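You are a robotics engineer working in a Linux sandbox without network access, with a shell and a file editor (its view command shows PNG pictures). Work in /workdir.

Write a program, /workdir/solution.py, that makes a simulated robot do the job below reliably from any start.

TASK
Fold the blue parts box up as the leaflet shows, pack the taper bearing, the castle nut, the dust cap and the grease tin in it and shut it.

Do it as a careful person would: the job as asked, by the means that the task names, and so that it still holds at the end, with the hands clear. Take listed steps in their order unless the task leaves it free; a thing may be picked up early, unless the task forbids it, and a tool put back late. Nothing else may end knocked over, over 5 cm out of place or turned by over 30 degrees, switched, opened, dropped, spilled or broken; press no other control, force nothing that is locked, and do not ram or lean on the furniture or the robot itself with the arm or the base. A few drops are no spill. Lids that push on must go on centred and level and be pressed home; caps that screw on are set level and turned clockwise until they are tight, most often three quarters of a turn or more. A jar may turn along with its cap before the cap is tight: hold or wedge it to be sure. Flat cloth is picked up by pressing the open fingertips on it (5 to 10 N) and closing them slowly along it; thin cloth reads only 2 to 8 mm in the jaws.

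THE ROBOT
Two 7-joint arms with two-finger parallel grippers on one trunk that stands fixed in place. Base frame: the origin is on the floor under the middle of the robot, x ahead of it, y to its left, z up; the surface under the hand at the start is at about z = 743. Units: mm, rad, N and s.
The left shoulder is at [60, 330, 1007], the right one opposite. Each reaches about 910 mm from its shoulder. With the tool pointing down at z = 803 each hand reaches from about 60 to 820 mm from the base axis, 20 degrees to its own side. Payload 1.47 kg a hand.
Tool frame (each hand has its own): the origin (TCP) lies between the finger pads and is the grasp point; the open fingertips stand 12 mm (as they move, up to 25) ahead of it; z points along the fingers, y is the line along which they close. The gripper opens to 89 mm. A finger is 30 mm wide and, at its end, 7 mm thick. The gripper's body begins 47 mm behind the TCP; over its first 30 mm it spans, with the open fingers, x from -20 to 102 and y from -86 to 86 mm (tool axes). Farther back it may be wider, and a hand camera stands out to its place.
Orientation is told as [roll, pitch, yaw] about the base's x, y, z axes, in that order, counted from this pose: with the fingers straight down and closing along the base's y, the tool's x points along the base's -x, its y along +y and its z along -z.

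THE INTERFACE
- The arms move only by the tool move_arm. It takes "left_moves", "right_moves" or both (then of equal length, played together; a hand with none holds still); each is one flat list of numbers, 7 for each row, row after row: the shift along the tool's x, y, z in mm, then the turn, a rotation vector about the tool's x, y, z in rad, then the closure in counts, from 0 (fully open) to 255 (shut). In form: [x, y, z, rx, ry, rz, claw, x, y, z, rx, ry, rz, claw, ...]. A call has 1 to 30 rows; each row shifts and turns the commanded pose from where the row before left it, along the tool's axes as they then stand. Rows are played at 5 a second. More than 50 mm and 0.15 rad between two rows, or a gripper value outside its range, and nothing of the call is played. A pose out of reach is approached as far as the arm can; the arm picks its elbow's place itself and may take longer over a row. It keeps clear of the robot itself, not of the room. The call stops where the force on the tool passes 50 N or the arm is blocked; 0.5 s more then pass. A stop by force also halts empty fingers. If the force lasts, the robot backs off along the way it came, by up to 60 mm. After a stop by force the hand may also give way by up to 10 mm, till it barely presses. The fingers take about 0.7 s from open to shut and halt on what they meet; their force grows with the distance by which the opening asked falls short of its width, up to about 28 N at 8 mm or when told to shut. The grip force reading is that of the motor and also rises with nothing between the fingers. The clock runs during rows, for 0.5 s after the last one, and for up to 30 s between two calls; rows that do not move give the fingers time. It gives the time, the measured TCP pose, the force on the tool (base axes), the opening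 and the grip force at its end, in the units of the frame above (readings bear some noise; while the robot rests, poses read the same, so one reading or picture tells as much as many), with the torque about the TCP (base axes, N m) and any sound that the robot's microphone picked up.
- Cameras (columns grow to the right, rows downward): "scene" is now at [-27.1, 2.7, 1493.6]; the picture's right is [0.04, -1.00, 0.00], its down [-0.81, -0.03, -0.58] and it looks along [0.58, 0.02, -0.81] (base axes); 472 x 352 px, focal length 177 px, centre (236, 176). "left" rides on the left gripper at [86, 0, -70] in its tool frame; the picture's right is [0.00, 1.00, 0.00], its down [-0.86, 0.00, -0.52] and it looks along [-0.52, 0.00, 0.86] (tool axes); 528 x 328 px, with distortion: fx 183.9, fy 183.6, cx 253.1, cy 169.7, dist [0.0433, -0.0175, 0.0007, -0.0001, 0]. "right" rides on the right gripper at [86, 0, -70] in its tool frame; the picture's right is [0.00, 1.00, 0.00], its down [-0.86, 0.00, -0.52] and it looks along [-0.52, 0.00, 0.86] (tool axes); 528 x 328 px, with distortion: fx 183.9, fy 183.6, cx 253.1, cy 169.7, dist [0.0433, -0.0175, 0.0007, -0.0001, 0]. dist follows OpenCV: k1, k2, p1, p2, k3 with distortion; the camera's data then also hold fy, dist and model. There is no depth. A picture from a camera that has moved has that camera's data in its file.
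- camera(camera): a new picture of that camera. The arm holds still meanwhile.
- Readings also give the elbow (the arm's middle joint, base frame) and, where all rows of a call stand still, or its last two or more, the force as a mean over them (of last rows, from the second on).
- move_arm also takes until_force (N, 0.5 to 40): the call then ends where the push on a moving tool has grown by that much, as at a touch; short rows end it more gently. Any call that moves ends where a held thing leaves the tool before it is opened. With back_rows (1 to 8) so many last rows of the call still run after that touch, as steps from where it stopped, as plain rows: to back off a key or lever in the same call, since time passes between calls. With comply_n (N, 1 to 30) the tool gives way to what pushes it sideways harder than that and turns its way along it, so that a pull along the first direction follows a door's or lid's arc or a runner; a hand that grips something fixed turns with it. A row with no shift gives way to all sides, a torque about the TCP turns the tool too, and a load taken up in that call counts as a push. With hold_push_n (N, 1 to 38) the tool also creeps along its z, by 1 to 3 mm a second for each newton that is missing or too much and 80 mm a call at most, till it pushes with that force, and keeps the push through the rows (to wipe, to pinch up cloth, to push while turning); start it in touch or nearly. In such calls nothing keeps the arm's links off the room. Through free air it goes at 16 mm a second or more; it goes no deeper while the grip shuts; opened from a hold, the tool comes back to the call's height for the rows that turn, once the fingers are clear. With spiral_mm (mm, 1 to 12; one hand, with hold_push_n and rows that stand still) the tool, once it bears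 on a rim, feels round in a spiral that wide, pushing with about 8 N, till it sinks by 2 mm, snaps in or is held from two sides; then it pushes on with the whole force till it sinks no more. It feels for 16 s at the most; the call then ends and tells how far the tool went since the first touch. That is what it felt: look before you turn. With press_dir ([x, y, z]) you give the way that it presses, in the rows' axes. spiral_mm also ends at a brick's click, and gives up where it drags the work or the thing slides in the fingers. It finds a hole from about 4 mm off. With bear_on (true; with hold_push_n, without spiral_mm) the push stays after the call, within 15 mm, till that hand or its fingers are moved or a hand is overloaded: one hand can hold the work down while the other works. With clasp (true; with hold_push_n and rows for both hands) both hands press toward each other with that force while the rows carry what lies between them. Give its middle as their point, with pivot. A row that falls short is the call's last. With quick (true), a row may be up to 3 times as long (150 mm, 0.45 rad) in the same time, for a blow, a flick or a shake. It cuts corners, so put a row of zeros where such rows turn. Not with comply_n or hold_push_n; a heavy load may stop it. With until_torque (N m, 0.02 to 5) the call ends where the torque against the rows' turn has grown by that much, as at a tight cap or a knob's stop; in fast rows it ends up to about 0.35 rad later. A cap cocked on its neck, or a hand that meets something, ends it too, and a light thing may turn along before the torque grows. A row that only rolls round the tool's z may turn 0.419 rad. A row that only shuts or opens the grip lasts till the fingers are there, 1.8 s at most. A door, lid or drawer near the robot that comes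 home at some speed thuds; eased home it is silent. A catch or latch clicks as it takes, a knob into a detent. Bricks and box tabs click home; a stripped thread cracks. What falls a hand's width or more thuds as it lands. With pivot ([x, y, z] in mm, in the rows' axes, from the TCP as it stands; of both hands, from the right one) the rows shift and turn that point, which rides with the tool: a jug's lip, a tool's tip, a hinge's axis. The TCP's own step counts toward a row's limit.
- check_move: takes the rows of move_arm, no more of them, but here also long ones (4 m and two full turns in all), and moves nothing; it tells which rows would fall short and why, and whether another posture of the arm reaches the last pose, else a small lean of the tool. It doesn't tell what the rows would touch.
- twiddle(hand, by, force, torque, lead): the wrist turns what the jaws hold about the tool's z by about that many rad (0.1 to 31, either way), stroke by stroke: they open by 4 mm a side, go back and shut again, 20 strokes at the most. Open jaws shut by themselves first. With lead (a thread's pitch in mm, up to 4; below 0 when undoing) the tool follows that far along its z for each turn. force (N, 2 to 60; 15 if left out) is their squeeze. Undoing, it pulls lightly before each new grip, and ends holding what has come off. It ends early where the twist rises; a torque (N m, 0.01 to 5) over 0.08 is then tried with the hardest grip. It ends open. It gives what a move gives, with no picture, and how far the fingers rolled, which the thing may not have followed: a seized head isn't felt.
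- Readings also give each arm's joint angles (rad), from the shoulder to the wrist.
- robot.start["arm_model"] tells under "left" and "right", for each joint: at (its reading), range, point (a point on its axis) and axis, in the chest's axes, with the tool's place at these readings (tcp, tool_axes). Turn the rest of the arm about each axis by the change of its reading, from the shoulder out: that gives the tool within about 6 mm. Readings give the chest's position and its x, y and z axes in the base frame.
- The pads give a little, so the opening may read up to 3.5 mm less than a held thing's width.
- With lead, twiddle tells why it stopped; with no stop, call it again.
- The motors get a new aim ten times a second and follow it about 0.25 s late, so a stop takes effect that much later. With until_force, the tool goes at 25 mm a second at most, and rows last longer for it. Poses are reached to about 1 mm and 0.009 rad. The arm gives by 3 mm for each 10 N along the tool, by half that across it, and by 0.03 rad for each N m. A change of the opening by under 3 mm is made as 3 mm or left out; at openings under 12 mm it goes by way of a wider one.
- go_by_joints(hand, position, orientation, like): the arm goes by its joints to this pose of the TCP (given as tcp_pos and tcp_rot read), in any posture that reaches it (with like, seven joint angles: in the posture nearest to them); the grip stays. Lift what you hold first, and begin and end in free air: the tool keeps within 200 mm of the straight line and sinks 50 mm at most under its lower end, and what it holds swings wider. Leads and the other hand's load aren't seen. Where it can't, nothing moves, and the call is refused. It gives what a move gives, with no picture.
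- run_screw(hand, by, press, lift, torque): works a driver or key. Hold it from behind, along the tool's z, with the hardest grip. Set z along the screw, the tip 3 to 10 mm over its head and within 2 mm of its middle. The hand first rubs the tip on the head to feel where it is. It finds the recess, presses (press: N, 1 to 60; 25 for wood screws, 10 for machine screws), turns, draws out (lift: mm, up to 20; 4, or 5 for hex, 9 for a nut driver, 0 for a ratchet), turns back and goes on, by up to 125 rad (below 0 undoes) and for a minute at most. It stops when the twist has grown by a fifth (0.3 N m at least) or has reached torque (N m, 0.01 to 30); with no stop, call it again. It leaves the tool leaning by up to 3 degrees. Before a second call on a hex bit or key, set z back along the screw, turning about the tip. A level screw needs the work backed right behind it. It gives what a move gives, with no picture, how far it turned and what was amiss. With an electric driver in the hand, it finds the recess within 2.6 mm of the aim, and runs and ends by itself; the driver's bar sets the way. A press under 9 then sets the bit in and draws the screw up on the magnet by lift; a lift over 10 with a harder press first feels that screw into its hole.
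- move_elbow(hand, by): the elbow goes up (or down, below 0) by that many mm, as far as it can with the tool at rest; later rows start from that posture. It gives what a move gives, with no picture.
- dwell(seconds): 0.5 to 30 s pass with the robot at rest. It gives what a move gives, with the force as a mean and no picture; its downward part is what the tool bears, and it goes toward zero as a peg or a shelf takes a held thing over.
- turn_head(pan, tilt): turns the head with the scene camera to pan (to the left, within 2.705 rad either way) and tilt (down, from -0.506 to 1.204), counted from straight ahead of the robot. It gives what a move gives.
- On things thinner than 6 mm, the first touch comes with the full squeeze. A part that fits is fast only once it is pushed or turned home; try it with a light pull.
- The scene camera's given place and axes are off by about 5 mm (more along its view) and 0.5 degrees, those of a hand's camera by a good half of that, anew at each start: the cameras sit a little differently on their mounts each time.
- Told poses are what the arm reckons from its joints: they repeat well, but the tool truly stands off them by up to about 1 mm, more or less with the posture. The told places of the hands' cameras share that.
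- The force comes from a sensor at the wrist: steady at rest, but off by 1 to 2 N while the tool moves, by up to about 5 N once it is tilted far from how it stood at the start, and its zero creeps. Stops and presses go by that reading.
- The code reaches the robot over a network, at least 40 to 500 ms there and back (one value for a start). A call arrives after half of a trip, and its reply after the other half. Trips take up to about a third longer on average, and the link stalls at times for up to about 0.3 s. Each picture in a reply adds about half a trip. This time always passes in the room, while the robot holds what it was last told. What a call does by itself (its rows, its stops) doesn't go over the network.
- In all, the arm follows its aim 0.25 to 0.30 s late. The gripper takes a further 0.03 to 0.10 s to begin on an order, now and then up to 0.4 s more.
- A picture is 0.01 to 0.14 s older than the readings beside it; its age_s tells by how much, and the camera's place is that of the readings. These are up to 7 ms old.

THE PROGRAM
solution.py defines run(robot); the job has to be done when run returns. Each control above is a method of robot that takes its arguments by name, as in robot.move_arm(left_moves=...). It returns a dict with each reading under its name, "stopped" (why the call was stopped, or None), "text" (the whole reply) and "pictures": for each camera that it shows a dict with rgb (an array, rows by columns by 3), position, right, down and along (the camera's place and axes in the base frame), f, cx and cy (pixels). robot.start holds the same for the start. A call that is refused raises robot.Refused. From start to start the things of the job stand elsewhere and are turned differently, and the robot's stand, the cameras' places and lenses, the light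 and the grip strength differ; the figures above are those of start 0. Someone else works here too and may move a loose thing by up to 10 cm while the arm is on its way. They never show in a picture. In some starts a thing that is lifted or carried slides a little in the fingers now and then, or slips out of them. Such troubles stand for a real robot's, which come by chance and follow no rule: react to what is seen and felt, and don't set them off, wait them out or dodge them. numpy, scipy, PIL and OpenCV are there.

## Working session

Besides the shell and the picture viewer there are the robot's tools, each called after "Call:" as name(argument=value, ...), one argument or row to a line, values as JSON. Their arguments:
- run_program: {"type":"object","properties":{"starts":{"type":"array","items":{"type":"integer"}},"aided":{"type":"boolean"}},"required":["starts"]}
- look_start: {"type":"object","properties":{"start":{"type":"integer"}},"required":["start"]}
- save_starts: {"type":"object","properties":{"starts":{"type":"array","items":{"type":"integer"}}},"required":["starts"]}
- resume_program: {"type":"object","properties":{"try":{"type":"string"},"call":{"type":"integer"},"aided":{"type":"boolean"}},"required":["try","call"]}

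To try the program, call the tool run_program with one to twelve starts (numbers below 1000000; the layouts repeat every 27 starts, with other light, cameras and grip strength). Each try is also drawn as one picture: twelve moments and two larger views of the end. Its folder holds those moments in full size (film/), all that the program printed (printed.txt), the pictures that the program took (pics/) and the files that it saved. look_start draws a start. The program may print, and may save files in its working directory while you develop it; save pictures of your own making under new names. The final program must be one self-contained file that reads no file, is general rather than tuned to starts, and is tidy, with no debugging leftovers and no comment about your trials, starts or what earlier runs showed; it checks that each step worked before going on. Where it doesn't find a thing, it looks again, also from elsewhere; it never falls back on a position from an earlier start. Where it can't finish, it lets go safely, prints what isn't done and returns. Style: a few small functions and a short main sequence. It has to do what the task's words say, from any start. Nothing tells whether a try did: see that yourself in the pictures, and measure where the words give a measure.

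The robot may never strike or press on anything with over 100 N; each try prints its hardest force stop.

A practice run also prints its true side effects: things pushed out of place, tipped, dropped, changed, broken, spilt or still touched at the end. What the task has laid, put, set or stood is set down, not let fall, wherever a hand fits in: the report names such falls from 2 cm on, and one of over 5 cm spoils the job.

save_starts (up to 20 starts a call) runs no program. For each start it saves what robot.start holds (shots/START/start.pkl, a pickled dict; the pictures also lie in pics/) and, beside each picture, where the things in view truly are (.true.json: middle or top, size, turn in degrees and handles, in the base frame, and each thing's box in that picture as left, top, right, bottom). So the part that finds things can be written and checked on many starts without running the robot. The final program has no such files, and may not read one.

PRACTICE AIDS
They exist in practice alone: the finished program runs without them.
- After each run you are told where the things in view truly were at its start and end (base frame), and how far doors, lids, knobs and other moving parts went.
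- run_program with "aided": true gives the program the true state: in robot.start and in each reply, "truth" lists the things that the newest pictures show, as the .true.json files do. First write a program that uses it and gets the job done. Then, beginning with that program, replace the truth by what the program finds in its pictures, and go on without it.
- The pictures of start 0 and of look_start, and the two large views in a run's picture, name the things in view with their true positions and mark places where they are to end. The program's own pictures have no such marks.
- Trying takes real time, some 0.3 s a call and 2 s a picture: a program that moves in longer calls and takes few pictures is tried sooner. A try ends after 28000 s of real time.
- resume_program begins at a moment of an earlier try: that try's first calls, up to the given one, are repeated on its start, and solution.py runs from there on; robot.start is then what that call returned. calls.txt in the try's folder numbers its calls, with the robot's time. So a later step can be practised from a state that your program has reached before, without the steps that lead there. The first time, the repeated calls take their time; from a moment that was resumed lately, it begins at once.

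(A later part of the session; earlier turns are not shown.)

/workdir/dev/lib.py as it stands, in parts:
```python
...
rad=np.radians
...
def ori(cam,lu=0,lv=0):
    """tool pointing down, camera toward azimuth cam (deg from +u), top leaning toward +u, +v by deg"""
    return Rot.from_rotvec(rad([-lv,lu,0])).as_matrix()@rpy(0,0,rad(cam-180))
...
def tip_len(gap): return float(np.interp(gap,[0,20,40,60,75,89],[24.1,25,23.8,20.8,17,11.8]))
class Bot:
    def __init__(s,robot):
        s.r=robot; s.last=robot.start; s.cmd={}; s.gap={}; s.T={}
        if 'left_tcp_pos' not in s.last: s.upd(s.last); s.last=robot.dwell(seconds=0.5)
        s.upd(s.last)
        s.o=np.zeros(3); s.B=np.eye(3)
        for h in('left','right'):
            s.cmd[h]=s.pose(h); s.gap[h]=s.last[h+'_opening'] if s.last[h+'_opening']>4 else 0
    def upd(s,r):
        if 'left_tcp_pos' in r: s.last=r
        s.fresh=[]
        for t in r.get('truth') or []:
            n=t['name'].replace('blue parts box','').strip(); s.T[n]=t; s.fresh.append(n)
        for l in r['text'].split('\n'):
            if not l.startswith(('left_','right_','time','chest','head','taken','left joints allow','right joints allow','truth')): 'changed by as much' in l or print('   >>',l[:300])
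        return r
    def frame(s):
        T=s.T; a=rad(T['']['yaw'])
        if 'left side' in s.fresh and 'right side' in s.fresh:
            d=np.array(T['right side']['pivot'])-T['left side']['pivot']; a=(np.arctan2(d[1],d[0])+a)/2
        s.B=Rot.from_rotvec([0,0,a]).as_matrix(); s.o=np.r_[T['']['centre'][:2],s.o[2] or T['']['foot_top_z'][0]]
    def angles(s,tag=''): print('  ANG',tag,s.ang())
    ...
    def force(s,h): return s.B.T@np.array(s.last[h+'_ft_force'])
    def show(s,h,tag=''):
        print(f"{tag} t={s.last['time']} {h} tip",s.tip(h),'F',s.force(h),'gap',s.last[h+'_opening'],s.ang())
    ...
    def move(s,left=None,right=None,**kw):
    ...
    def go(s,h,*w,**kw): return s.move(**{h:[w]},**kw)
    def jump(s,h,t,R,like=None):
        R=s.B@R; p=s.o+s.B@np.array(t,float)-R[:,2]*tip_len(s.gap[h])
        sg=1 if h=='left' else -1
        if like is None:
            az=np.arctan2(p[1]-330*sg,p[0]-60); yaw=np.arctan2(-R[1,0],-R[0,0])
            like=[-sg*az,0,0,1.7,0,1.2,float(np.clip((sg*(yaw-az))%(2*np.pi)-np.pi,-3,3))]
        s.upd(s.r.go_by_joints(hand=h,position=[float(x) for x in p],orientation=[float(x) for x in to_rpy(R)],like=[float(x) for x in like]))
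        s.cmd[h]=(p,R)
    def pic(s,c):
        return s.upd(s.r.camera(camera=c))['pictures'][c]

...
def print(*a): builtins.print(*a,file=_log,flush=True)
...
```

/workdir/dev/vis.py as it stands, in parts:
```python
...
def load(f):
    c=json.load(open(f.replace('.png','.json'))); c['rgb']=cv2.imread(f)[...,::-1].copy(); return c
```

```bash
cd /workdir && tail -3 runs/008_start6/calls.txt; cat > dev/e5.py <<'EOF'
def run(robot):
    b=Bot(robot); b.frame()
    b.go('right',[175,0,70]); b.go('right',[175,0,40],ori(0),0); b.go('right',[172,0,3])
    def P(a):
        c,s=np.cos(rad(a)),np.sin(rad(a))
        if a<=90: return [106.5+15+43.2*c+1.5*s,0,max(2.5,1.5+43.2*s-11)]
        return [106.5+15+32*c+1.5*s,0,1.5+32*s-1.5*c]
    def arc(a0,a1):
        b.move(right=[(P(a),) for a in np.linspace(a0,a1,int(abs(a1-a0)/6)+2)]); b.show('right',a1)
        F=b.force('right'); th=rad(b.T['right side']['now']); print('     M',round((0.0432 if a1<90 else 0.032)*(F[0]*np.sin(th)-F[2]*np.cos(th)),3),b.force('left'))
    a=10
    for n in (30,50,70,89,75,60,30,89,105,90,75,50,120,105,90,60,135,120,105,70):
        arc(a,n); a=n
    b.upd(robot.dwell(seconds=30)); b.angles('30s')
    b.pic('left')
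EOF
cat dev/lib.py dev/e5.py > solution.py
```

```text
28 48.8 s move_arm
29 50.4 s move_arm
30 55.9 s dwell
```

Call:
resume_program(
  try="runs/008_start6",
  call=30,
  aided=true,
)

```text
start 6: the program ran to its end; ended at 127 s after 25 calls; force stops 0; side effects: kit box is still touched; kit box right side is still touched; picture: runs/009_start6/film.png
truly, at the start (base frame, mm): blue parts box middle [552.0, 0.0, 750.0], turned -93.0 degrees; taper bearing middle [421.0, 198.0, 757.0], turned -180.0 degrees; blue parts box inside top [554.0, 0.0, 752.0], turned -93.0 degrees; castle nut middle [563.0, 228.0, 758.0], turned -102.0 degrees; dust cap middle [440.0, -204.0, 758.0], turned 78.0 degrees; grease tin middle [543.0, -240.0, 758.0], turned 5.0 degrees; blue parts box left front ear middle [463.0, 133.0, 750.0], turned to -0.0 degrees (shut 90.0, open 0.0); blue parts box left side middle [558.0, 128.0, 750.0], turned to 0.0 degrees (shut 90.0, open 0.0); blue parts box wall top middle [434.0, 6.0, 750.0], turned to -0.0 degrees (shut 90.0, open 0.0); blue parts box inner wall middle [409.0, 8.0, 750.0], turned to 0.0 degrees (shut 90.0, open 0.0); blue parts box front wall middle [459.0, 5.0, 750.0], turned to -0.0 degrees (shut 90.0, open 0.0); blue parts box left back ear middle [651.0, 124.0, 750.0], turned to 0.0 degrees (shut 90.0, open 0.0); blue parts box right front ear middle [450.0, -123.0, 750.0], turned to -0.0 degrees (shut 90.0, open 0.0); blue parts box right side middle [545.0, -128.0, 750.0], turned to 0.0 degrees (shut 90.0, open 0.0); blue parts box back wall middle [645.0, -4.0, 750.0], turned to -0.0 degrees (shut 90.0, open 0.0); blue parts box left lid wing middle [742.0, 109.0, 750.0], turned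 to 0.0 degrees (shut 90.0, open 0.0)
truly, at the end (base frame, mm): blue parts box middle [552.0, 2.0, 750.0], turned -93.0 degrees; taper bearing middle [421.0, 198.0, 757.0], turned -180.0 degrees; blue parts box inside top [554.0, 2.0, 752.0], turned -93.0 degrees; castle nut middle [563.0, 228.0, 758.0], turned -102.0 degrees; dust cap middle [440.0, -204.0, 758.0], turned 78.0 degrees; grease tin middle [543.0, -240.0, 758.0], turned 5.0 degrees; blue parts box right side middle [547.0, -113.0, 770.0], turned to 68.9 degrees (shut 90.0, open 0.0); blue parts box left side middle [559.0, 130.0, 750.0], turned to 0.0 degrees (shut 90.0, open 0.0); blue parts box right back ear middle [639.0, -117.0, 770.0], turned to 0.0 degrees (shut 90.0, open 0.0); blue parts box right front ear middle [451.0, -108.0, 770.0], turned to -0.0 degrees (shut 90.0, open 0.0); blue parts box front wall middle [459.0, 6.0, 750.0], turned to 0.0 degrees (shut 90.0, open 0.0); blue parts box back wall middle [645.0, -3.0, 750.0], turned to 0.0 degrees (shut 90.0, open 0.0); blue parts box left back ear middle [651.0, 125.0, 750.0], turned to 0.0 degrees (shut 90.0, open 0.0); blue parts box left front ear middle [463.0, 134.0, 750.0], turned to -0.0 degrees (shut 90.0, open 0.0); blue parts box wall top middle [434.0, 7.0, 750.0], turned to -0.0 degrees (shut 90.0, open 0.0); blue parts box inner wall middle [410.0, 9.0, 750.0], turned to -0.0 degrees (shut 90.0, open 0.0)
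truly, parts that move: blue parts box left front ear turns from 90 (shut) to 0 (open) degrees: -0 at the start, -0 to -0 on the way, -0 at the end; blue parts box left side turns from 90 (shut) to 0 (open) degrees: 0 at the start, 0 to 0 on the way, 0 at the end; blue parts box wall top turns from 90 (shut) to 0 (open) degrees: -0 at the start, -0 to -0 on the way, -0 at the end; blue parts box inner wall turns from 90 (shut) to 0 (open) degrees: 0 at the start, 0 to 0 on the way, -0 at the end; blue parts box front wall turns from 90 (shut) to 0 (open) degrees: -0 at the start, -0 to -0 on the way, 0 at the end; blue parts box left back ear turns from 90 (shut) to 0 (open) degrees: 0 at the start, 0 to 0 on the way, 0 at the end; blue parts box right front ear turns from 90 (shut) to 0 (open) degrees: -0 at the start, -0 to -0 on the way, -0 at the end; blue parts box right side turns from 90 (shut) to 0 (open) degrees: 0 at the start, 0 to 130.4 on the way, 68.9 at the end
```

```bash
/workdir/dev/L
```

```text
runs/009_start6
30 t=62.3 right tip [161.1  -0.5  12.1] F [ 2.9  0.  -0.5] gap 0.0 RS=23.1 box [0. 0. 1.] -93 0
     M 0.069 [-1.9 -1.3 36.7]
50 t=63.9 right tip [154.7  -0.5  23.3] F [ 6.7 -1.5  0.2] gap 0.0 RS=40.3 box [0. 0. 1.] -93 0
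     M 0.18 [-2.2 -1.  37. ]
70 t=65.5 right tip [140.8   0.4  33.3] F [ 5.9 -0.6  2.7] gap 0.0 RS=64.4 box [0. 0. 1.] -93 0
     M 0.181 [-2.2 -1.  36.6]
89 t=67.1 right tip [125.7   0.3  34.3] F [ 3.9 -0.   1.3] gap 0.0 RS=85.8 box [0. 0. 1.] -93 0
     M 0.164 [-2.2 -1.3 37.1]
75 t=68.5 right tip [134.9  -0.5  32.6] F [ 1.8  0.7 -0.2] gap 0.0 RS=73.2 box [0. 0. 1.] -93 0
     M 0.076 [-2.  -1.1 37. ]
60 t=69.8 right tip [145.2  -0.4  28.3] F [ 0.9 -0.6 -0.5] gap 0.0 RS=58.0 box [0. 0. 1.] -93 0
     M 0.045 [-2.4 -0.8 36.7]
30 t=71.9 right tip [159.6  -0.3  12.4] F [ 0.2 -0.5  0. ] gap 0.0 RS=42.0 box [0. 0. 1.] -93 0
     M 0.006 [-2.1 -0.6 36.7]
89 t=74.7 right tip [125.4  -0.2  34.5] F [3.4 0.2 1.1] gap 0.0 RS=86.2 box [0. 0. 1.] -93 0
     M 0.143 [-2.5 -1.  36.9]
105 t=76.0 right tip [116.   -0.1  34.3] F [ 4.  -1.9  1.9] gap 0.0 RS=101.0 box [0. 0. 1.] -93 0
     M 0.137 [-2.2 -0.7 36.6]
90 t=77.4 right tip [123.3  -0.3  34.4] F [2.1 0.4 0.4] gap 0.0 RS=88.9 box [0. 0. 1.] -93 0
     M 0.066 [-2.3 -0.9 36.8]
75 t=78.8 right tip [134.7  -0.5  32.7] F [ 1.6 -0.5 -0.2] gap 0.0 RS=73.7 box [0. 0. 1.] -93 0
     M 0.07 [-2.1 -1.  36.8]
50 t=80.6 right tip [150.8  -0.6  23.9] F [ 0.2 -0.4  0.1] gap 0.0 RS=50.3 box [0. 0. 1.] -93 0
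     M 0.005 [-2.1 -1.1 37.2]
120 t=83.8 right tip [107.9  -0.3  31.2] F [ 3.4 -0.8  2.1] gap 0.0 RS=116.5 box [0. 0. 1.] -93 0
     M 0.129 [-1.9 -0.9 36.9]
105 t=85.2 right tip [115.3  -0.3  33.5] F [ 2.4  0.7 -0.1] gap 0.0 RS=102.9 box [0. 0. 1.] -93 0
     M 0.073 [-2.2 -0.8 36.6]
90 t=86.6 right tip [123.2  -0.5  34.1] F [ 1.4  0.3 -0.2] gap 0.0 RS=88.9 box [0. 0. 1.] -93 0
     M 0.045 [-2.2 -1.  36.8]
60 t=88.6 right tip [144.9  -0.4  28.4] F [ 0.4 -0.3 -0.2] gap 0.0 RS=58.8 box [0. 0. 1.] -93 0
     M 0.02 [-2.1 -0.8 37. ]
135 t=92.0 right tip [101.   -0.2  27.3] F [ 3.5 -1.1  2. ] gap 0.0 RS=130.4 box [0. 0. 1.] -93 0
     M 0.126 [-2.  -0.8 36.3]
120 t=93.4 right tip [107.5  -0.2  31.1] F [ 1.9 -0.2  1.6] gap 0.0 RS=117.7 box [0. 0. 1.] -93 0
     M 0.078 [-2.1 -1.1 36.7]
105 t=94.8 right tip [115.4  -0.4  33.7] F [ 1.7 -1.   1.1] gap 0.0 RS=102.8 box [0. 0. 1.] -93 0
     M 0.059 [-2.  -0.7 36.8]
70 t=96.8 right tip [138.5  -0.2  32. ] F [ 0.5 -0.4  0.2] gap 0.0 RS=68.3 box [0. 0. 1.] -93 0
     M 0.018 [-2.3 -0.9 36.8]
  ANG 30s RS=68.9 box [0. 0. 1.] -93 0
```

```bash
cd /workdir && tail -3 runs/009_start6/calls.txt; python3 - <<'EOF'
s=open('dev/e5.py').read()
s=s.replace("    b.go('right',[175,0,70]); b.go('right',[175,0,40],ori(0),0); b.go('right',[172,0,3])\n","")
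s=s[:s.index("    a=10")]+'''    arc(70,50); arc(50,135); b.upd(robot.dwell(seconds=20)); b.show('right','held 20'); arc(135,50)
    b.upd(robot.dwell(seconds=10)); b.angles('10s')
    arc(50,155); arc(155,55); arc(55,170); arc(170,55); arc(55,186); arc(186,60)
    b.upd(robot.dwell(seconds=20)); b.angles('20s')
    b.pic('left')
'''
open('dev/e5.py','w').write(s)
EOF
cat dev/lib.py dev/e5.py > solution.py
```

```text
53 96.8 s move_arm
54 127.3 s dwell
55 127.4 s camera
```

Call:
resume_program(
  try="runs/009_start6",
  call=54,
  aided=true,
)

```text
start 6: the program ran to its end; ended at 217 s after 13 calls; force stops 0; side effects: kit box is still touched; picture: runs/010_start6/film.png
truly, at the start (base frame, mm): blue parts box middle [552.0, 0.0, 750.0], turned -93.0 degrees; taper bearing middle [421.0, 198.0, 757.0], turned -180.0 degrees; blue parts box inside top [554.0, 0.0, 752.0], turned -93.0 degrees; castle nut middle [563.0, 228.0, 758.0], turned -102.0 degrees; dust cap middle [440.0, -204.0, 758.0], turned 78.0 degrees; grease tin middle [543.0, -240.0, 758.0], turned 5.0 degrees; blue parts box left front ear middle [463.0, 133.0, 750.0], turned to -0.0 degrees (shut 90.0, open 0.0); blue parts box left side middle [558.0, 128.0, 750.0], turned to 0.0 degrees (shut 90.0, open 0.0); blue parts box wall top middle [434.0, 6.0, 750.0], turned to -0.0 degrees (shut 90.0, open 0.0); blue parts box inner wall middle [409.0, 8.0, 750.0], turned to 0.0 degrees (shut 90.0, open 0.0); blue parts box front wall middle [459.0, 5.0, 750.0], turned to -0.0 degrees (shut 90.0, open 0.0); blue parts box left back ear middle [651.0, 124.0, 750.0], turned to 0.0 degrees (shut 90.0, open 0.0); blue parts box right front ear middle [450.0,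 -123.0, 750.0], turned to -0.0 degrees (shut 90.0, open 0.0); blue parts box right side middle [545.0, -128.0, 750.0], turned to 0.0 degrees (shut 90.0, open 0.0); blue parts box back wall middle [645.0, -4.0, 750.0], turned to -0.0 degrees (shut 90.0, open 0.0); blue parts box left lid wing middle [742.0, 109.0, 750.0], turned to 0.0 degrees (shut 90.0, open 0.0)
truly, at the end (base frame, mm): blue parts box middle [553.0, 2.0, 750.0], turned -93.0 degrees; taper bearing middle [421.0, 198.0, 757.0], turned -180.0 degrees; blue parts box inside top [554.0, 2.0, 752.0], turned -93.0 degrees; castle nut middle [563.0, 228.0, 758.0], turned -102.0 degrees; dust cap middle [440.0, -204.0, 758.0], turned 78.0 degrees; grease tin middle [543.0, -240.0, 758.0], turned 5.0 degrees; blue parts box right side middle [548.0, -104.0, 772.0], turned to 91.5 degrees (shut 90.0, open 0.0); blue parts box left side middle [559.0, 130.0, 750.0], turned to 0.0 degrees (shut 90.0, open 0.0); blue parts box right front ear middle [458.0, -117.0, 772.0], turned to -39.3 degrees (shut 90.0, open 0.0); blue parts box right back ear middle [634.0, -124.0, 772.0], turned to -39.3 degrees (shut 90.0, open 0.0); blue parts box front wall middle [460.0, 6.0, 750.0], turned to 0.0 degrees (shut 90.0, open 0.0); blue parts box back wall middle [646.0, -3.0, 750.0], turned to 0.0 degrees (shut 90.0, open 0.0); blue parts box left back ear middle [651.0, 125.0, 750.0], turned to 0.0 degrees (shut 90.0, open 0.0); blue parts box left front ear middle [464.0, 134.0, 750.0], turned to -0.0 degrees (shut 90.0, open 0.0); blue parts box wall top middle [435.0, 7.0, 750.0], turned to -0.0 degrees (shut 90.0, open 0.0); blue parts box inner wall middle [410.0, 8.0, 750.0], turned to -0.0 degrees (shut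 90.0, open 0.0)
truly, parts that move: blue parts box left front ear turns from 90 (shut) to 0 (open) degrees: -0 at the start, -0 to -0 on the way, -0 at the end; blue parts box left side turns from 90 (shut) to 0 (open) degrees: 0 at the start, 0 to 0 on the way, 0 at the end; blue parts box wall top turns from 90 (shut) to 0 (open) degrees: -0 at the start, -0 to -0 on the way, -0 at the end; blue parts box inner wall turns from 90 (shut) to 0 (open) degrees: 0 at the start, 0 to 0 on the way, -0 at the end; blue parts box front wall turns from 90 (shut) to 0 (open) degrees: -0 at the start, -0 to -0 on the way, 0 at the end; blue parts box left back ear turns from 90 (shut) to 0 (open) degrees: 0 at the start, 0 to 0 on the way, 0 at the end; blue parts box right front ear turns from 90 (shut) to 0 (open) degrees: -0 at the start, -78.9 to -0 on the way, -39.3 at the end; blue parts box right side turns from 90 (shut) to 0 (open) degrees: 0 at the start, 0 to 161.3 on the way, 91.5 at the end
```

```bash
/workdir/dev/L
```

```text
runs/010_start6
50 t=128.9 right tip [150.8  -0.4  22.7] F [ 0.5 -0.5 -0.2] gap 0.0 RS=66.9 box [0. 0. 1.] -93 0
     M 0.024 [-1.9 -0.4 36.2]
135 t=132.7 right tip [101.2  -0.5  25.9] F [ 4.1 -0.8  1.3] gap 0.0 RS=132.4 box [0. 0. 1.] -93 0
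     M 0.126 [-2.2 -1.  36.5]
held 20 t=153.3 right tip [101.   -0.4  25.8] F [ 3.7 -0.4  1. ] gap 0.0 RS=132.9 box [0. 0. 1.] -93 0
50 t=157.0 right tip [150.2  -0.7  23.5] F [ 0.4 -0.5  0.3] gap 0.0 RS=79.0 box [0. 0. 1.] -93 0
     M 0.016 [-2.1 -0.7 36.3]
  ANG 10s RS=79.0 box [0. 0. 1.] -93 0
155 t=172.0 right tip [97.1 -0.7 21.7] F [11.3 -7.8 13.7] gap 0.0 RBE=-15.7 RFE=-15.7 RS=142.8 box [0. 0. 1.] -93 0
     M 0.568 [-1.5  0.4 35.3]
55 t=176.2 right tip [147.8  -0.6  25.9] F [ 0.3 -0.5  0.4] gap 0.0 RBE=-6.6 RFE=-6.6 RS=81.9 box [0. 0. 1.] -93 0
     M 0.011 [-2.3 -0.7 36.8]
170 t=181.0 right tip [94.5 -0.2 18.6] F [ 13.4 -11.4  21.6] gap 0.0 RBE=-35.2 RFE=-35.2 RS=149.5 box [-0.1  1.   1. ] -93 0
     M 0.813 [-2.   0.4 35.3]
55 t=185.8 right tip [147.7  -0.3  25.7] F [ 0.5 -0.5  0.2] gap 0.0 RBE=-27.6 RFE=-27.5 RS=86.2 box [-0.1  1.   1. ] -93 0
     M 0.022 [-1.8 -0.7 36.5]
186 t=190.9 right tip [91.4 -0.6 12.9] F [ 12.6 -12.4  26.3] gap 0.0 RBE=-78.9 RFE=-78.9 RS=161.3 box [-0.1  1.   1. ] -93 0
     M 0.926 [-1.8 -0.5 37.1]
60 t=196.2 right tip [145.4   0.   28. ] F [ 0.3 -0.6  0.1] gap 0.0 RBE=-39.3 RFE=-39.3 RS=91.5 box [-0.1  1.   1. ] -93 0
     M 0.014 [-2.3 -2.  38.3]
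  ANG 20s RBE=-39.3 RFE=-39.3 RS=91.5 box [-0.1  1.   1. ] -93 0
```

```bash
cd /workdir && python3 - <<'EOF'
s=open('dev/e5.py').read()
s=s[:s.index("    arc(70,50)")]+'''    arc(70,50)
    for T in (2,5,15,60):
        arc(50,137)
        for k in range(0,T,30): b.upd(robot.dwell(seconds=min(T,30)))
        b.show('right',f'held {T}'); arc(137,50)
    b.pic('left')
'''
open('dev/e5.py','w').write(s)
EOF
cat dev/lib.py dev/e5.py > solution.py
```

```text
(no output)
```

Call:
resume_program(
  try="runs/009_start6",
  call=54,
  aided=true,
)

```text
start 6: the program ran to its end; ended at 244 s after 15 calls; force stops 0; side effects: kit box is still touched; picture: runs/011_start6/film.png
truly, at the start (base frame, mm): blue parts box middle [552.0, 0.0, 750.0], turned -93.0 degrees; taper bearing middle [421.0, 198.0, 757.0], turned -180.0 degrees; blue parts box inside top [554.0, 0.0, 752.0], turned -93.0 degrees; castle nut middle [563.0, 228.0, 758.0], turned -102.0 degrees; dust cap middle [440.0, -204.0, 758.0], turned 78.0 degrees; grease tin middle [543.0, -240.0, 758.0], turned 5.0 degrees; blue parts box left front ear middle [463.0, 133.0, 750.0], turned to -0.0 degrees (shut 90.0, open 0.0); blue parts box left side middle [558.0, 128.0, 750.0], turned to 0.0 degrees (shut 90.0, open 0.0); blue parts box wall top middle [434.0, 6.0, 750.0], turned to -0.0 degrees (shut 90.0, open 0.0); blue parts box inner wall middle [409.0, 8.0, 750.0], turned to 0.0 degrees (shut 90.0, open 0.0); blue parts box front wall middle [459.0, 5.0, 750.0], turned to -0.0 degrees (shut 90.0, open 0.0); blue parts box left back ear middle [651.0, 124.0, 750.0], turned to 0.0 degrees (shut 90.0, open 0.0); blue parts box right front ear middle [450.0, -123.0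, 750.0], turned to -0.0 degrees (shut 90.0, open 0.0); blue parts box right side middle [545.0, -128.0, 750.0], turned to 0.0 degrees (shut 90.0, open 0.0); blue parts box back wall middle [645.0, -4.0, 750.0], turned to -0.0 degrees (shut 90.0, open 0.0); blue parts box left lid wing middle [742.0, 109.0, 750.0], turned to 0.0 degrees (shut 90.0, open 0.0)
truly, at the end (base frame, mm): blue parts box middle [553.0, 2.0, 750.0], turned -93.0 degrees; taper bearing middle [421.0, 198.0, 757.0], turned -180.0 degrees; blue parts box inside top [554.0, 2.0, 752.0], turned -93.0 degrees; castle nut middle [563.0, 228.0, 758.0], turned -102.0 degrees; dust cap middle [440.0, -204.0, 758.0], turned 78.0 degrees; grease tin middle [543.0, -240.0, 758.0], turned 5.0 degrees; blue parts box right side middle [547.0, -108.0, 772.0], turned to 80.3 degrees (shut 90.0, open 0.0); blue parts box left side middle [559.0, 130.0, 750.0], turned to 0.0 degrees (shut 90.0, open 0.0); blue parts box right front ear middle [452.0, -104.0, 771.0], turned to -1.4 degrees (shut 90.0, open 0.0); blue parts box right back ear middle [640.0, -113.0, 771.0], turned to -1.4 degrees (shut 90.0, open 0.0); blue parts box front wall middle [459.0, 6.0, 750.0], turned to 0.0 degrees (shut 90.0, open 0.0); blue parts box back wall middle [646.0, -3.0, 750.0], turned to 0.0 degrees (shut 90.0, open 0.0); blue parts box left back ear middle [651.0, 125.0, 750.0], turned to 0.0 degrees (shut 90.0, open 0.0); blue parts box left front ear middle [463.0, 134.0, 750.0], turned to -0.0 degrees (shut 90.0, open 0.0); blue parts box wall top middle [435.0, 7.0, 750.0], turned to -0.0 degrees (shut 90.0, open 0.0); blue parts box inner wall middle [410.0, 9.0, 750.0], turned to -0.0 degrees (shut 90.0, open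 0.0)
truly, parts that move: blue parts box left front ear turns from 90 (shut) to 0 (open) degrees: -0 at the start, -0 to -0 on the way, -0 at the end; blue parts box left side turns from 90 (shut) to 0 (open) degrees: 0 at the start, 0 to 0 on the way, 0 at the end; blue parts box wall top turns from 90 (shut) to 0 (open) degrees: -0 at the start, -0 to -0 on the way, -0 at the end; blue parts box inner wall turns from 90 (shut) to 0 (open) degrees: 0 at the start, 0 to 0 on the way, -0 at the end; blue parts box front wall turns from 90 (shut) to 0 (open) degrees: -0 at the start, -0 to -0 on the way, 0 at the end; blue parts box left back ear turns from 90 (shut) to 0 (open) degrees: 0 at the start, 0 to 0 on the way, 0 at the end; blue parts box right front ear turns from 90 (shut) to 0 (open) degrees: -0 at the start, -1.4 to -0 on the way, -1.4 at the end; blue parts box right side turns from 90 (shut) to 0 (open) degrees: 0 at the start, 0 to 135 on the way, 80.3 at the end
```

```bash
/workdir/dev/L
```

```text
runs/011_start6
50 t=128.9 right tip [150.5  -0.2  23.3] F [ 0.5 -0.4 -0.1] gap 0.0 RS=66.9 box [0. 0. 1.] -93 0
     M 0.022 [-2.  -0.7 36.8]
137 t=132.7 right tip [100.5  -0.3  25.3] F [ 4.5 -1.   1.6] gap 0.0 RS=134.2 box [0. 0. 1.] -93 0
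     M 0.138 [-2.2 -0.6 36.3]
held 2 t=135.3 right tip [100.5  -0.3  25.3] F [ 4.4 -0.9  1.3] gap 0.0 RS=134.2 box [0. 0. 1.] -93 0
50 t=139.1 right tip [150.9  -0.8  22.8] F [ 0.3 -0.7  0.1] gap 0.0 RS=76.3 box [0. 0. 1.] -93 0
     M 0.013 [-2.  -0.5 36.8]
137 t=142.9 right tip [100.   -0.7  25.2] F [ 4.4 -1.2  2.4] gap 0.0 RBE=-0.5 RFE=-0.5 RS=134.5 box [0. 0. 1.] -93 0
     M 0.154 [-2.3 -0.6 36.6]
held 5 t=148.4 right tip [99.9 -0.7 25.1] F [ 4.3 -1.   2.4] gap 0.0 RBE=-0.8 RFE=-0.8 RS=134.6 box [0. 0. 1.] -93 0
50 t=152.2 right tip [150.9   0.   23.2] F [ 0.3 -0.5  0.3] gap 0.0 RBE=-0.8 RFE=-0.8 RS=79.7 box [0. 0. 1.] -93 0
     M 0.012 [-2.1 -0.9 36.6]
137 t=156.0 right tip [100.1  -0.3  25. ] F [ 4.6 -1.7  2.5] gap 0.0 RBE=-0.9 RFE=-0.9 RS=134.8 box [0. 0. 1.] -93 0
     M 0.161 [-2.  -0.7 36.5]
held 15 t=171.6 right tip [100.   -0.2  25. ] F [ 4.3 -1.   2.3] gap 0.0 RBE=-1.3 RFE=-1.3 RS=134.9 box [0. 0. 1.] -93 0
50 t=175.3 right tip [151.1   0.1  23.4] F [ 0.6 -0.5  0.1] gap 0.0 RBE=-1.3 RFE=-1.3 RS=80.3 box [0. 0. 1.] -93 0
     M 0.026 [-2.1 -0.6 36.4]
137 t=179.1 right tip [100.   -0.3  25.1] F [ 3.6 -1.3  2.7] gap 0.0 RBE=-1.4 RFE=-1.4 RS=135.0 box [0. 0. 1.] -93 0
     M 0.142 [-2.1 -0.3 36.7]
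held 60 t=240.2 right tip [99.9  0.  25.1] F [ 3.4 -0.9  2.5] gap 0.0 RBE=-1.4 RFE=-1.4 RS=134.9 box [-0.1  1.   1. ] -93 0
50 t=244.0 right tip [150.3  -0.6  23.5] F [ 0.4 -0.4  0.5] gap 0.0 RBE=-1.4 RFE=-1.4 RS=80.3 box [-0.1  1.   1. ] -93 0
     M 0.014 [-2.  -0.2 36.5]
```

```bash
cd /workdir && cat > dev/kin.py <<'EOF'
import numpy as np, pickle, glob
from scipy.spatial.transform import Rotation as Rot
from scipy.optimize import nnls
np.set_printoptions(precision=3,suppress=True,linewidth=200)
S=pickle.load(open('/workdir/shots/6/start.pkl','rb'))
def fk(h,q):
    m=S['arm_model'][h]; R=np.eye(3); t=np.array(S['chest position']); P=[];A=[]
    for p,a,d in zip(np.array(m['point']),np.array(m['axis']),np.array(q)-m['at']):
        P.append(R@p+t); A.append(R@a); R=R@Rot.from_rotvec(a*d).as_matrix(); t=P[-1]-R@p
    tcp=R@m['tcp']+t; P=np.array(P);A=np.array(A)
    return tcp,R@np.array(m['tool_axes']).T,np.vstack([np.cross(A,tcp-P).T,A.T]),P
def data():
    for f in sorted(glob.glob('/workdir/runs/*/dat.pkl')):
        f=open(f,'rb')
        while True:
            try: yield pickle.load(f)
            except EOFError: break
if __name__=='__main__':
    for h in('left','right'):
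        t,R,J,P=fk(h,np.zeros(7)); print(t,R,P,J[3:].T,sep='\n')
    A=[];y=[];Fs=[]
    for h,(pc,Rc),(p,R),q,F,T in data():
        if np.linalg.norm(F)<2: continue
        t,Rf,J,_=fk(h,q); tau=J.T@np.r_[np.array(F)/1000,T]
        W=np.array([1,1,1,200,200,200])
        A.append(J*tau*W[:,None]); y.append(np.r_[p-pc,Rot.from_matrix(R@Rc.T).as_rotvec()]*W); Fs.append(F)
    c,_=nnls(np.vstack(A),np.concatenate(y)); print(c*1000,len(A))
    print(np.std([a@c-b for a,b in zip(A,y)],0))
    for a,b,F in list(zip(A,y,Fs))[::6]: print(F,(a@c).round(1),b.round(1))
EOF
python3 dev/kin.py
```

```text
[ -40.879  330.062 1889.486]
[[-1. -0.  0.]
 [ 0. -1.  0.]
 [ 0.  0.  1.]]
[[  60.     330.1   1007.1  ]
 [  60.     330.1   1007.1  ]
 [  60.026  330.082 1300.139]
 [ 112.47   330.12  1300.149]
 [  35.066  330.149 1642.722]
 [  35.066  330.149 1642.722]
 [ -40.907  330.091 1739.685]]
[[ 0.  0. -1.]
 [-0.  1.  0.]
 [-0. -0. -1.]
 [ 0.  1.  0.]
 [-0. -0. -1.]
 [ 0.  1.  0.]
 [-0. -0. -1.]]
[ -40.975 -329.914 1889.467]
[[-1. -0.  0.]
 [ 0. -1.  0.]
 [ 0.  0.  1.]]
[[  60.    -329.9   1007.1  ]
 [  60.    -329.9   1007.1  ]
 [  60.019 -329.931 1300.078]
 [ 112.475 -329.952 1300.107]
 [  34.967 -329.918 1642.632]
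 [  34.967 -329.918 1642.632]
 [ -41.022 -329.925 1739.667]]
[[ 0.  0.  1.]
 [-0.  1.  0.]
 [-0. -0.  1.]
 [-0.  1. -0.]
 [ 0. -0.  1.]
 [-0.  1. -0.]
 [ 0.  0.  1.]]
[ 0.     1.953  2.213  0.     2.69   5.742 30.419] 44
[0.641 0.699 1.201 0.67  0.921 0.368]
[0.6, 0.1, 5.7] [ 2.3 -0.9  4.1 -1.  -1.8  0. ] [ 1.4 -0.9  3.8 -0.9 -1.  -0. ]
[1.2, -0.5, 2.4] [ 1.5 -0.1  1.7  0.3 -1.1 -0.3] [ 0.3 -0.7 -0.1  0.8  0.8  0. ]
[-0.5, -14.3, 0.0] [  1.4 -10.3  -2.4  -2.7   1.3  -1.8] [  0.9 -10.6  -2.9  -2.8   0.6  -2.2]
[-1.8, -14.6, -0.1] [  0.9 -10.2  -2.8  -2.8   1.7  -1.9] [  0.9 -10.6  -4.1  -2.8   0.8  -2.2]
[-0.1, -2.9, -0.5] [ 0.1 -2.  -0.6 -0.5  0.4 -0.5] [-0.7 -1.4  0.  -0.  -0.8 -0.6]
[0.3, -2.1, 0.4] [ 0.6 -1.4  0.2 -0.2 -0.1 -0.5] [-0.4 -0.4  0.7  0.7 -1.  -0.2]
[-1.0, -4.1, 1.3] [ 0.5 -2.6 -0.  -0.7  0.2 -0.7] [-0.5 -1.1  0.7 -0.6  0.   0. ]
[-1.9, -4.5, 2.5] [ 0.5 -2.5  0.4 -0.7  0.2 -0.6] [-0.4 -0.9  0.6 -0.2 -0.2 -0. ]
```

```bash
cd /workdir && python3 - <<'EOF'
s=open('/workdir/dev/lib.py').read()
s=s.replace("class Bot:","""PTS=np.array([[0,0,0],[0,0,0],[0,0,293],[52.5,0,293],[-25,0,635.5],[-25,0,635.5],[-101,0,732.5]])
GIVE=np.array([2,2,2.6,2.6,2.6,6,6])*1e-6
def jac(h,q):
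    sg=1 if h=='left' else -1
    R=np.eye(3); t=np.array([60,330*sg,1007.]); P=[];A=[]
    for i,p in enumerate(PTS):
        a=np.array([0,1.,0]) if i%2 else np.array([0,0,-sg*1.])
        P.append(R@p+t); A.append(R@a); R=R@Rot.from_rotvec(a*q[i]).as_matrix(); t=P[-1]-R@p
    tip=R@[-101,0,906.]+t
    return np.cross(A,tip-np.array(P)).T
class Bot:
    def give(s,h,F):
        J=s.B.T@jac(h,s.last[h+'_joint angles']); return J@(GIVE*(J.T@np.array(F,float)))
    def hold(s,h,u,v,R=None,n=30,w=3):
        s.go(h,[u,v,w+7],R); s.go(h,[u,v,w-8],None,None,1.5,until_force=3)
        d=s.cmd[h][1].T@s.B@s.give(h,[0,0,-1])
        s.move(**{h:[(s.tip(h),)]*4},hold_push_n=n,bear_on=True,press_dir=[float(x) for x in d/np.linalg.norm(d)]); s.show(h,'hold')
    def wait(s,t): s.upd(s.r.dwell(seconds=t))""")
open('/workdir/dev/lib.py','w').write(s)
EOF
cat > dev/tray.py <<'EOF'
HAND={1:'right',-1:'left'}
W=np.array([0,0,1.]); U=np.array([1.,0,0]); V=np.array([0,1.,0])
def cs(a): return np.cos(rad(a)),np.sin(rad(a))
def pry(b,h,hinge,out,L,cam,top=45,push=14):
    R=ori(cam,5*out[0],5*out[1]); hinge=np.array(hinge,float)
    p=hinge+out*(L+6-30)
    b.move(**{h:[(p+W*30,R,60),(p+W*10,)]})
    b.go(h,p-W*6,None,None,1.5,until_force=3); z=b.tip(h)[2]; b.show(h,'table')
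    b.go(h,p-out*18+W*(z-0.5),None,None,1,until_force=6); b.show(h,'edge')
    e=b.tip(h); off=b.give(h,-out*push)
    path=[(e+off-W*1.5,None,None,2)]
    for a in np.arange(3,top+1,3):
        c,s=cs(a); path.append((e+off+L*(out*(c-1)+W*s),))
    b.move(**{h:path}); b.show(h,'pried')
    b.go(h,b.tip(h)+out*25+W*5); b.show(h,'let go')
def side(b,s,v=0):
    h=HAND[s]; out=U*s; hinge=np.array([106.5*s,v,0])
    pry(b,h,hinge,out,43.2,90)
    b.move(**{h:[(hinge+out*40+W*45,),(hinge+out*60+W*45,ori(90),0),(hinge+out*60+W*3,)]})
    def P(a):
        c,n=cs(a)
        if a<=90: return hinge+out*(9+43.2*c+1.5*n)+W*max(2.5,1.5+43.2*n-14)
        return hinge+out*(9+31*c+1.5*n)+W*(31*n-1.5*c-1)
    b.move(**{h:[(P(a),) for a in np.linspace(15,135,21)]}); b.wait(5); b.show(h,'side over')
    b.move(**{h:[(P(a),) for a in np.linspace(125,65,7)]+[(P(65)+W*35,)]}); b.show(h,'side free')
def ear(b,s,f,top=155):
    h=HAND[s]; hinge=np.array([108*s,68.1*f,0])
    def P(a):
        c,n=cs(a); e=V*f*c-U*s*n; m=U*s*c+V*f*n
        corner=np.array([12*np.clip(m[0]*3,-1,1),15*np.clip(m[1]*3,-1,1),0])
        return hinge+e*(36+corner@e)+m*(12*abs(m[0])+15*abs(m[1])+1.5)+W*12
    b.move(**{h:[(P(-20)+W*55,ori(90),0),(P(-20),)]})
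    for a0,a1 in((-10,50),(60,100),(110,top)):
        b.move(**{h:[(P(a),) for a in np.linspace(a0,a1,7)]}); b.show(h,f'ear {a1}')
    b.wait(5); b.pic(h)
    b.move(**{h:[(P(a),) for a in np.linspace(top,80,8)]+[(P(80)+W*55,)]}); b.show(h,'ear free')
EOF
cat > dev/e6.py <<'EOF'
def run(robot):
    b=Bot(robot); b.frame()
    b.move(left=[([-150,-60,200],None,0)],right=[([200,-60,200],None,0)])
    b.jump('right',[170,0,150],ori(90)); b.jump('left',[-100,0,150],ori(90))
    b.pic('right'); b.pic('scene')
    b.hold('left',-60,0)
    side(b,1)
    b.go('left',[-70,0,60]); b.move(left=[([-130,0,60],)],right=[([60,0,70],)])
    b.hold('right',60,0)
    side(b,-1)
    ear(b,-1,-1)
    b.go('right',[60,0,70]); b.move(left=[([-60,0,70],)],right=[([130,-100,70],)])
    b.hold('left',-60,0)
    ear(b,1,-1)
    b.go('right',[80,-160,120]); b.pic('right');b.pic('left')
EOF
cat dev/lib.py dev/tray.py dev/e6.py > solution.py
cat > dev/M <<'EOF'
#!/usr/bin/env python3
# montage of the last run's pictures: M [count] [scale] [run]
import sys,glob
from PIL import Image,ImageDraw
n=int(sys.argv[1]) if len(sys.argv)>1 else 6; sc=float(sys.argv[2]) if len(sys.argv)>2 else 1.4
d=glob.glob(f'/workdir/runs/{sys.argv[3]}*')[0] if len(sys.argv)>3 else sorted(glob.glob('/workdir/runs/*'))[-1]
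fs=sorted(glob.glob(d+'/pics/*.png'))[-n:]
w,h=int(528*sc),int(328*sc); c=max(1,min(len(fs),int(1650/w)))
M=Image.new('RGB',(c*w,-(-len(fs)//c)*h))
for k,f in enumerate(fs):
    i=Image.open(f)
    if 'scene' in f: i=i.crop((104,90,368,254))
    i=i.resize((w,h),Image.LANCZOS); ImageDraw.Draw(i).text((4,4),f.split('/')[-1],fill='red'); M.paste(i,(k%c*w,k//c*h))
M.save('/workdir/dev/m.png')
EOF
chmod +x dev/M
```

```text
(no output)
```

Call:
run_program(
  starts=[6],
  aided=true,
)

```text
start 6: the program ran to its end; ended at 115 s after 53 calls; force stops 2, the hardest at 96 N; side effects: kit box left side is still touched; picture: runs/012_start6/film.png
truly, at the start (base frame, mm): blue parts box middle [552.0, 0.0, 750.0], turned -93.0 degrees; taper bearing middle [421.0, 198.0, 757.0], turned -180.0 degrees; blue parts box inside top [554.0, 0.0, 752.0], turned -93.0 degrees; castle nut middle [563.0, 228.0, 758.0], turned -102.0 degrees; dust cap middle [440.0, -204.0, 758.0], turned 78.0 degrees; grease tin middle [543.0, -240.0, 758.0], turned 5.0 degrees; blue parts box left front ear middle [463.0, 133.0, 750.0], turned to -0.0 degrees (shut 90.0, open 0.0); blue parts box left side middle [558.0, 128.0, 750.0], turned to 0.0 degrees (shut 90.0, open 0.0); blue parts box wall top middle [434.0, 6.0, 750.0], turned to -0.0 degrees (shut 90.0, open 0.0); blue parts box inner wall middle [409.0, 8.0, 750.0], turned to 0.0 degrees (shut 90.0, open 0.0); blue parts box front wall middle [459.0, 5.0, 750.0], turned to -0.0 degrees (shut 90.0, open 0.0); blue parts box left back ear middle [651.0, 124.0, 750.0], turned to 0.0 degrees (shut 90.0, open 0.0); blue parts box right front ear middle [450.0, -123.0, 750.0], turned to -0.0 degrees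 (shut 90.0, open 0.0); blue parts box right side middle [545.0, -128.0, 750.0], turned to 0.0 degrees (shut 90.0, open 0.0); blue parts box back wall middle [645.0, -4.0, 750.0], turned to -0.0 degrees (shut 90.0, open 0.0); blue parts box left lid wing middle [742.0, 109.0, 750.0], turned to 0.0 degrees (shut 90.0, open 0.0)
truly, at the end (base frame, mm): blue parts box middle [542.0, -50.0, 752.0], turned -86.0 degrees; taper bearing middle [421.0, 198.0, 757.0], turned -180.0 degrees; blue parts box inside top [543.0, -50.0, 753.0], turned -86.0 degrees; castle nut middle [563.0, 228.0, 758.0], turned -102.0 degrees; dust cap middle [440.0, -207.0, 758.0], turned 75.0 degrees; grease tin middle [543.0, -240.0, 758.0], turned 5.0 degrees; blue parts box left side middle [533.0, 77.0, 753.0], turned to 8.5 degrees (shut 90.0, open 0.0); blue parts box left back ear middle [625.0, 84.0, 753.0], turned to -0.5 degrees (shut 90.0, open 0.0); blue parts box left front ear middle [438.0, 71.0, 753.0], turned to 0.2 degrees (shut 90.0, open 0.0); blue parts box inner wall middle [399.0, -60.0, 752.0], turned to 0.1 degrees (shut 90.0, open 0.0); blue parts box wall top middle [424.0, -58.0, 752.0], turned to -0.1 degrees (shut 90.0, open 0.0); blue parts box back wall middle [635.0, -44.0, 752.0], turned to 0.1 degrees (shut 90.0, open 0.0); blue parts box front wall middle [449.0, -57.0, 752.0], turned to 0.3 degrees (shut 90.0, open 0.0); blue parts box right front ear middle [455.0, -182.0, 764.0], turned to 1.8 degrees (shut 90.0, open 0.0); blue parts box lid middle [722.0, -37.0, 752.0], turned to -0.0 degrees (shut 90.0, open 0.0); blue parts box right side middle [550.0, -176.0, 763.0], turned to 25.9 degrees (shut 90.0, open 0.0)
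truly, parts that move: blue parts box left front ear turns from 90 (shut) to 0 (open) degrees: -0 at the start, -2.6 to 0.8 on the way, 0.2 at the end; blue parts box left side turns from 90 (shut) to 0 (open) degrees: 0 at the start, 0 to 135.7 on the way, 8.5 at the end; blue parts box wall top turns from 90 (shut) to 0 (open) degrees: -0 at the start, -0.1 to -0 on the way, -0.1 at the end; blue parts box inner wall turns from 90 (shut) to 0 (open) degrees: 0 at the start, 0 to 0.2 on the way, 0.1 at the end; blue parts box front wall turns from 90 (shut) to 0 (open) degrees: -0 at the start, -0.1 to 0.3 on the way, 0.3 at the end; blue parts box left back ear turns from 90 (shut) to 0 (open) degrees: 0 at the start, -2.6 to 0 on the way, -0.5 at the end; blue parts box right front ear turns from 90 (shut) to 0 (open) degrees: -0 at the start, -0 to 3.6 on the way, 1.8 at the end; blue parts box right side turns from 90 (shut) to 0 (open) degrees: 0 at the start, 0 to 59.1 on the way, 25.9 at the end
```

```bash
/workdir/dev/L; /workdir/dev/M 4; tail -1 $(ls -d /workdir/runs/* | tail -1)/calls.txt
```

```text
runs/012_start6
hold t=14.9 left tip [-61.1  -2.5   2.6] F [ 3.7  7.2 20.2] gap 0.0  box [-0.9 -2.   1. ] -93 0
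table t=18.4 right tip [126.2  -0.6   3.6] F [0.4 0.  0.1] gap 60.3  box [-1.8 -3.1  1. ] -93 0
edge t=22.2 right tip [116.2  -0.    3.6] F [2.2 0.4 0.3] gap 60.9  box [-1.8 -3.1  1. ] -93 0
pried t=27.8 right tip [86.5 -0.7 41.2] F [ 6.5 -1.2  3.5] gap 61.5 RS=59.1 box [-7.7 -5.4  1. ] -92 0
let go t=28.7 right tip [110.6  -0.6  46.2] F [0.3 0.  0.1] gap 60.3 RS=26.0 box [-7.7 -5.4  1. ] -92 0
side over t=40.4 right tip [93.3  0.1 21.4] F [ 0.6 -0.1  0.1] gap 0.0 RS=26.0 box [-7.7 -5.4  1. ] -92 0
side free t=43.4 right tip [134.4   0.3  60.3] F [ 0.4 -0.3 -0.1] gap 0.0 RS=26.0 box [-7.7 -5.4  1. ] -92 0
hold t=52.1 right tip [60.  -1.4  3.5] F [-3.9  6.3 19.5] gap 0.0 RS=26.0 box [-7.6 -8.4  1. ] -92 0
table t=54.2 left tip [-134.   -15.     1.5] F [0.7 0.3 2.9] gap 64.5 RS=26.0 box [ -6.5 -10.4   1. ] -92 0
edge t=55.1 left tip [-135.7  -15.4    2.1] F [-0.3  0.4  5. ] gap 60.3 RS=26.0 box [ -6.5 -10.4   1. ] -92 0
pried t=61.5 left tip [-102.6  -18.7   33.4] F [ 0.1  0.4 -0.2] gap 59.7 RS=26.0 box [ -4.4 -11.2   1. ] -92 0
let go t=62.4 left tip [-126.9  -20.2   34.8] F [0.2 0.2 0.2] gap 59.7 RS=26.0 box [ -4.4 -11.2   1. ] -92 0
side over t=74.1 left tip [-91.6   0.1  24.3] F [ 1.  -0.   7.7] gap 0.0 LBE=-2.6 LFE=-2.6 LS=135.7 RS=26.0 box [ -1.4 -11.1   1. ] -94 0
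side free t=76.5 left tip [-134.6   -1.5   58.8] F [ 0.  -0.1  0.6] gap 0.0 LBE=-1.2 LFE=-1.2 LS=74.5 RS=26.0 box [ -1.4 -11.1   1. ] -94 0
   >> stops so far: 1, the hardest at 96 N
   >> stopped in row 5 (left hand): the force on the tool passed its limit at 96 N (the readings are from after the stop); the commanded pose is now the measured one
   >> stops so far: 1, the hardest at 96 N
ear 50 t=80.1 left tip [ -94.8 -107.7   12.6] F [-2.9 -2.   3.2] gap 0.0 LBE=-1.4 LFE=0.8 LS=126.9 RFE=0.4 RS=25.9 box [  4.8 -14.8   1. ] -88 0
   >> stops so far: 1, the hardest at 96 N
ear 100 t=82.1 left tip [-67.6 -79.5  13.5] F [-3.6 -2.5  5.1] gap 0.0 LBE=-1.4 LFE=-0.6 LS=134.3 RFE=0.4 RS=25.9 box [30.9  2.6  1. ] -90 0
   >> stops so far: 1, the hardest at 96 N
ear 155 t=84.1 left tip [-80.1 -50.8  11.9] F [-1.7 -0.9  0.3] gap 0.0 LBE=-1.4 LS=97.4 RFE=0.4 RS=25.9 box [37.7  7.   1. ] -91 0
   >> stops so far: 1, the hardest at 96 N
   >> stops so far: 1, the hardest at 96 N
ear free t=92.3 left tip [-78.8 -91.7  67.6] F [0. 0. 0.] gap 0.0 LBE=-1.4 LS=78.9 RFE=3.6 RS=25.9 box [45.9  3.4  1. ] -86 0
   >> stops so far: 1, the hardest at 96 N
   >> stops so far: 1, the hardest at 96 N
   >> stops so far: 2, the hardest at 96 N
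   >> stopped in row 2 (left hand): the force on the tool passed its limit at 52 N (the readings are from after the stop); the commanded pose is now the measured one
   >> stops so far: 2, the hardest at 96 N
   >> stops so far: 2, the hardest at 96 N
hold t=98.5 left tip [-66.7 -14.   16.8] F [0.9 0.8 2.2] gap 0.0 LBE=-1.4 LLW=0.4 LS=39.6 RFE=2.1 RS=25.9 box [52.2 -2.3  3. ] -87 1
   >> stops so far: 2, the hardest at 96 N
   >> stops so far: 2, the hardest at 96 N
ear 50 t=101.8 right tip [  99.1 -111.6   11.7] F [ 0.2 -0.6 -0.1] gap 0.0 LBE=-0.6 LLW=0.5 LS=8.7 RFE=1.5 RS=25.9 box [50.5 -7.4  3. ] -86 1
   >> stops so far: 2, the hardest at 96 N
ear 100 t=103.8 right tip [ 71.9 -83.6  11. ] F [ 0.2 -0.3  0.2] gap 0.0 LBE=-0.6 LLW=0.5 LS=8.6 RFE=1.5 RS=25.9 box [50.5 -7.4  3. ] -86 1
   >> stops so far: 2, the hardest at 96 N
ear 155 t=105.8 right tip [ 85.5 -55.6  11.8] F [ 0.  -0.6  0.1] gap 0.0 LBE=-0.6 LS=8.6 RFE=1.5 RS=25.9 box [50.5 -7.4  3. ] -86 1
   >> stops so far: 2, the hardest at 96 N
   >> stops so far: 2, the hardest at 96 N
ear free t=114.0 right tip [ 85.2 -96.8  66.5] F [ 0.4 -0.4  0. ] gap 0.0 LBE=-0.5 LLW=0.5 LS=8.6 RFE=1.5 RS=25.9 box [50.5 -7.4  3. ] -86 1
   >> stops so far: 2, the hardest at 96 N
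53 115.3 s camera
```

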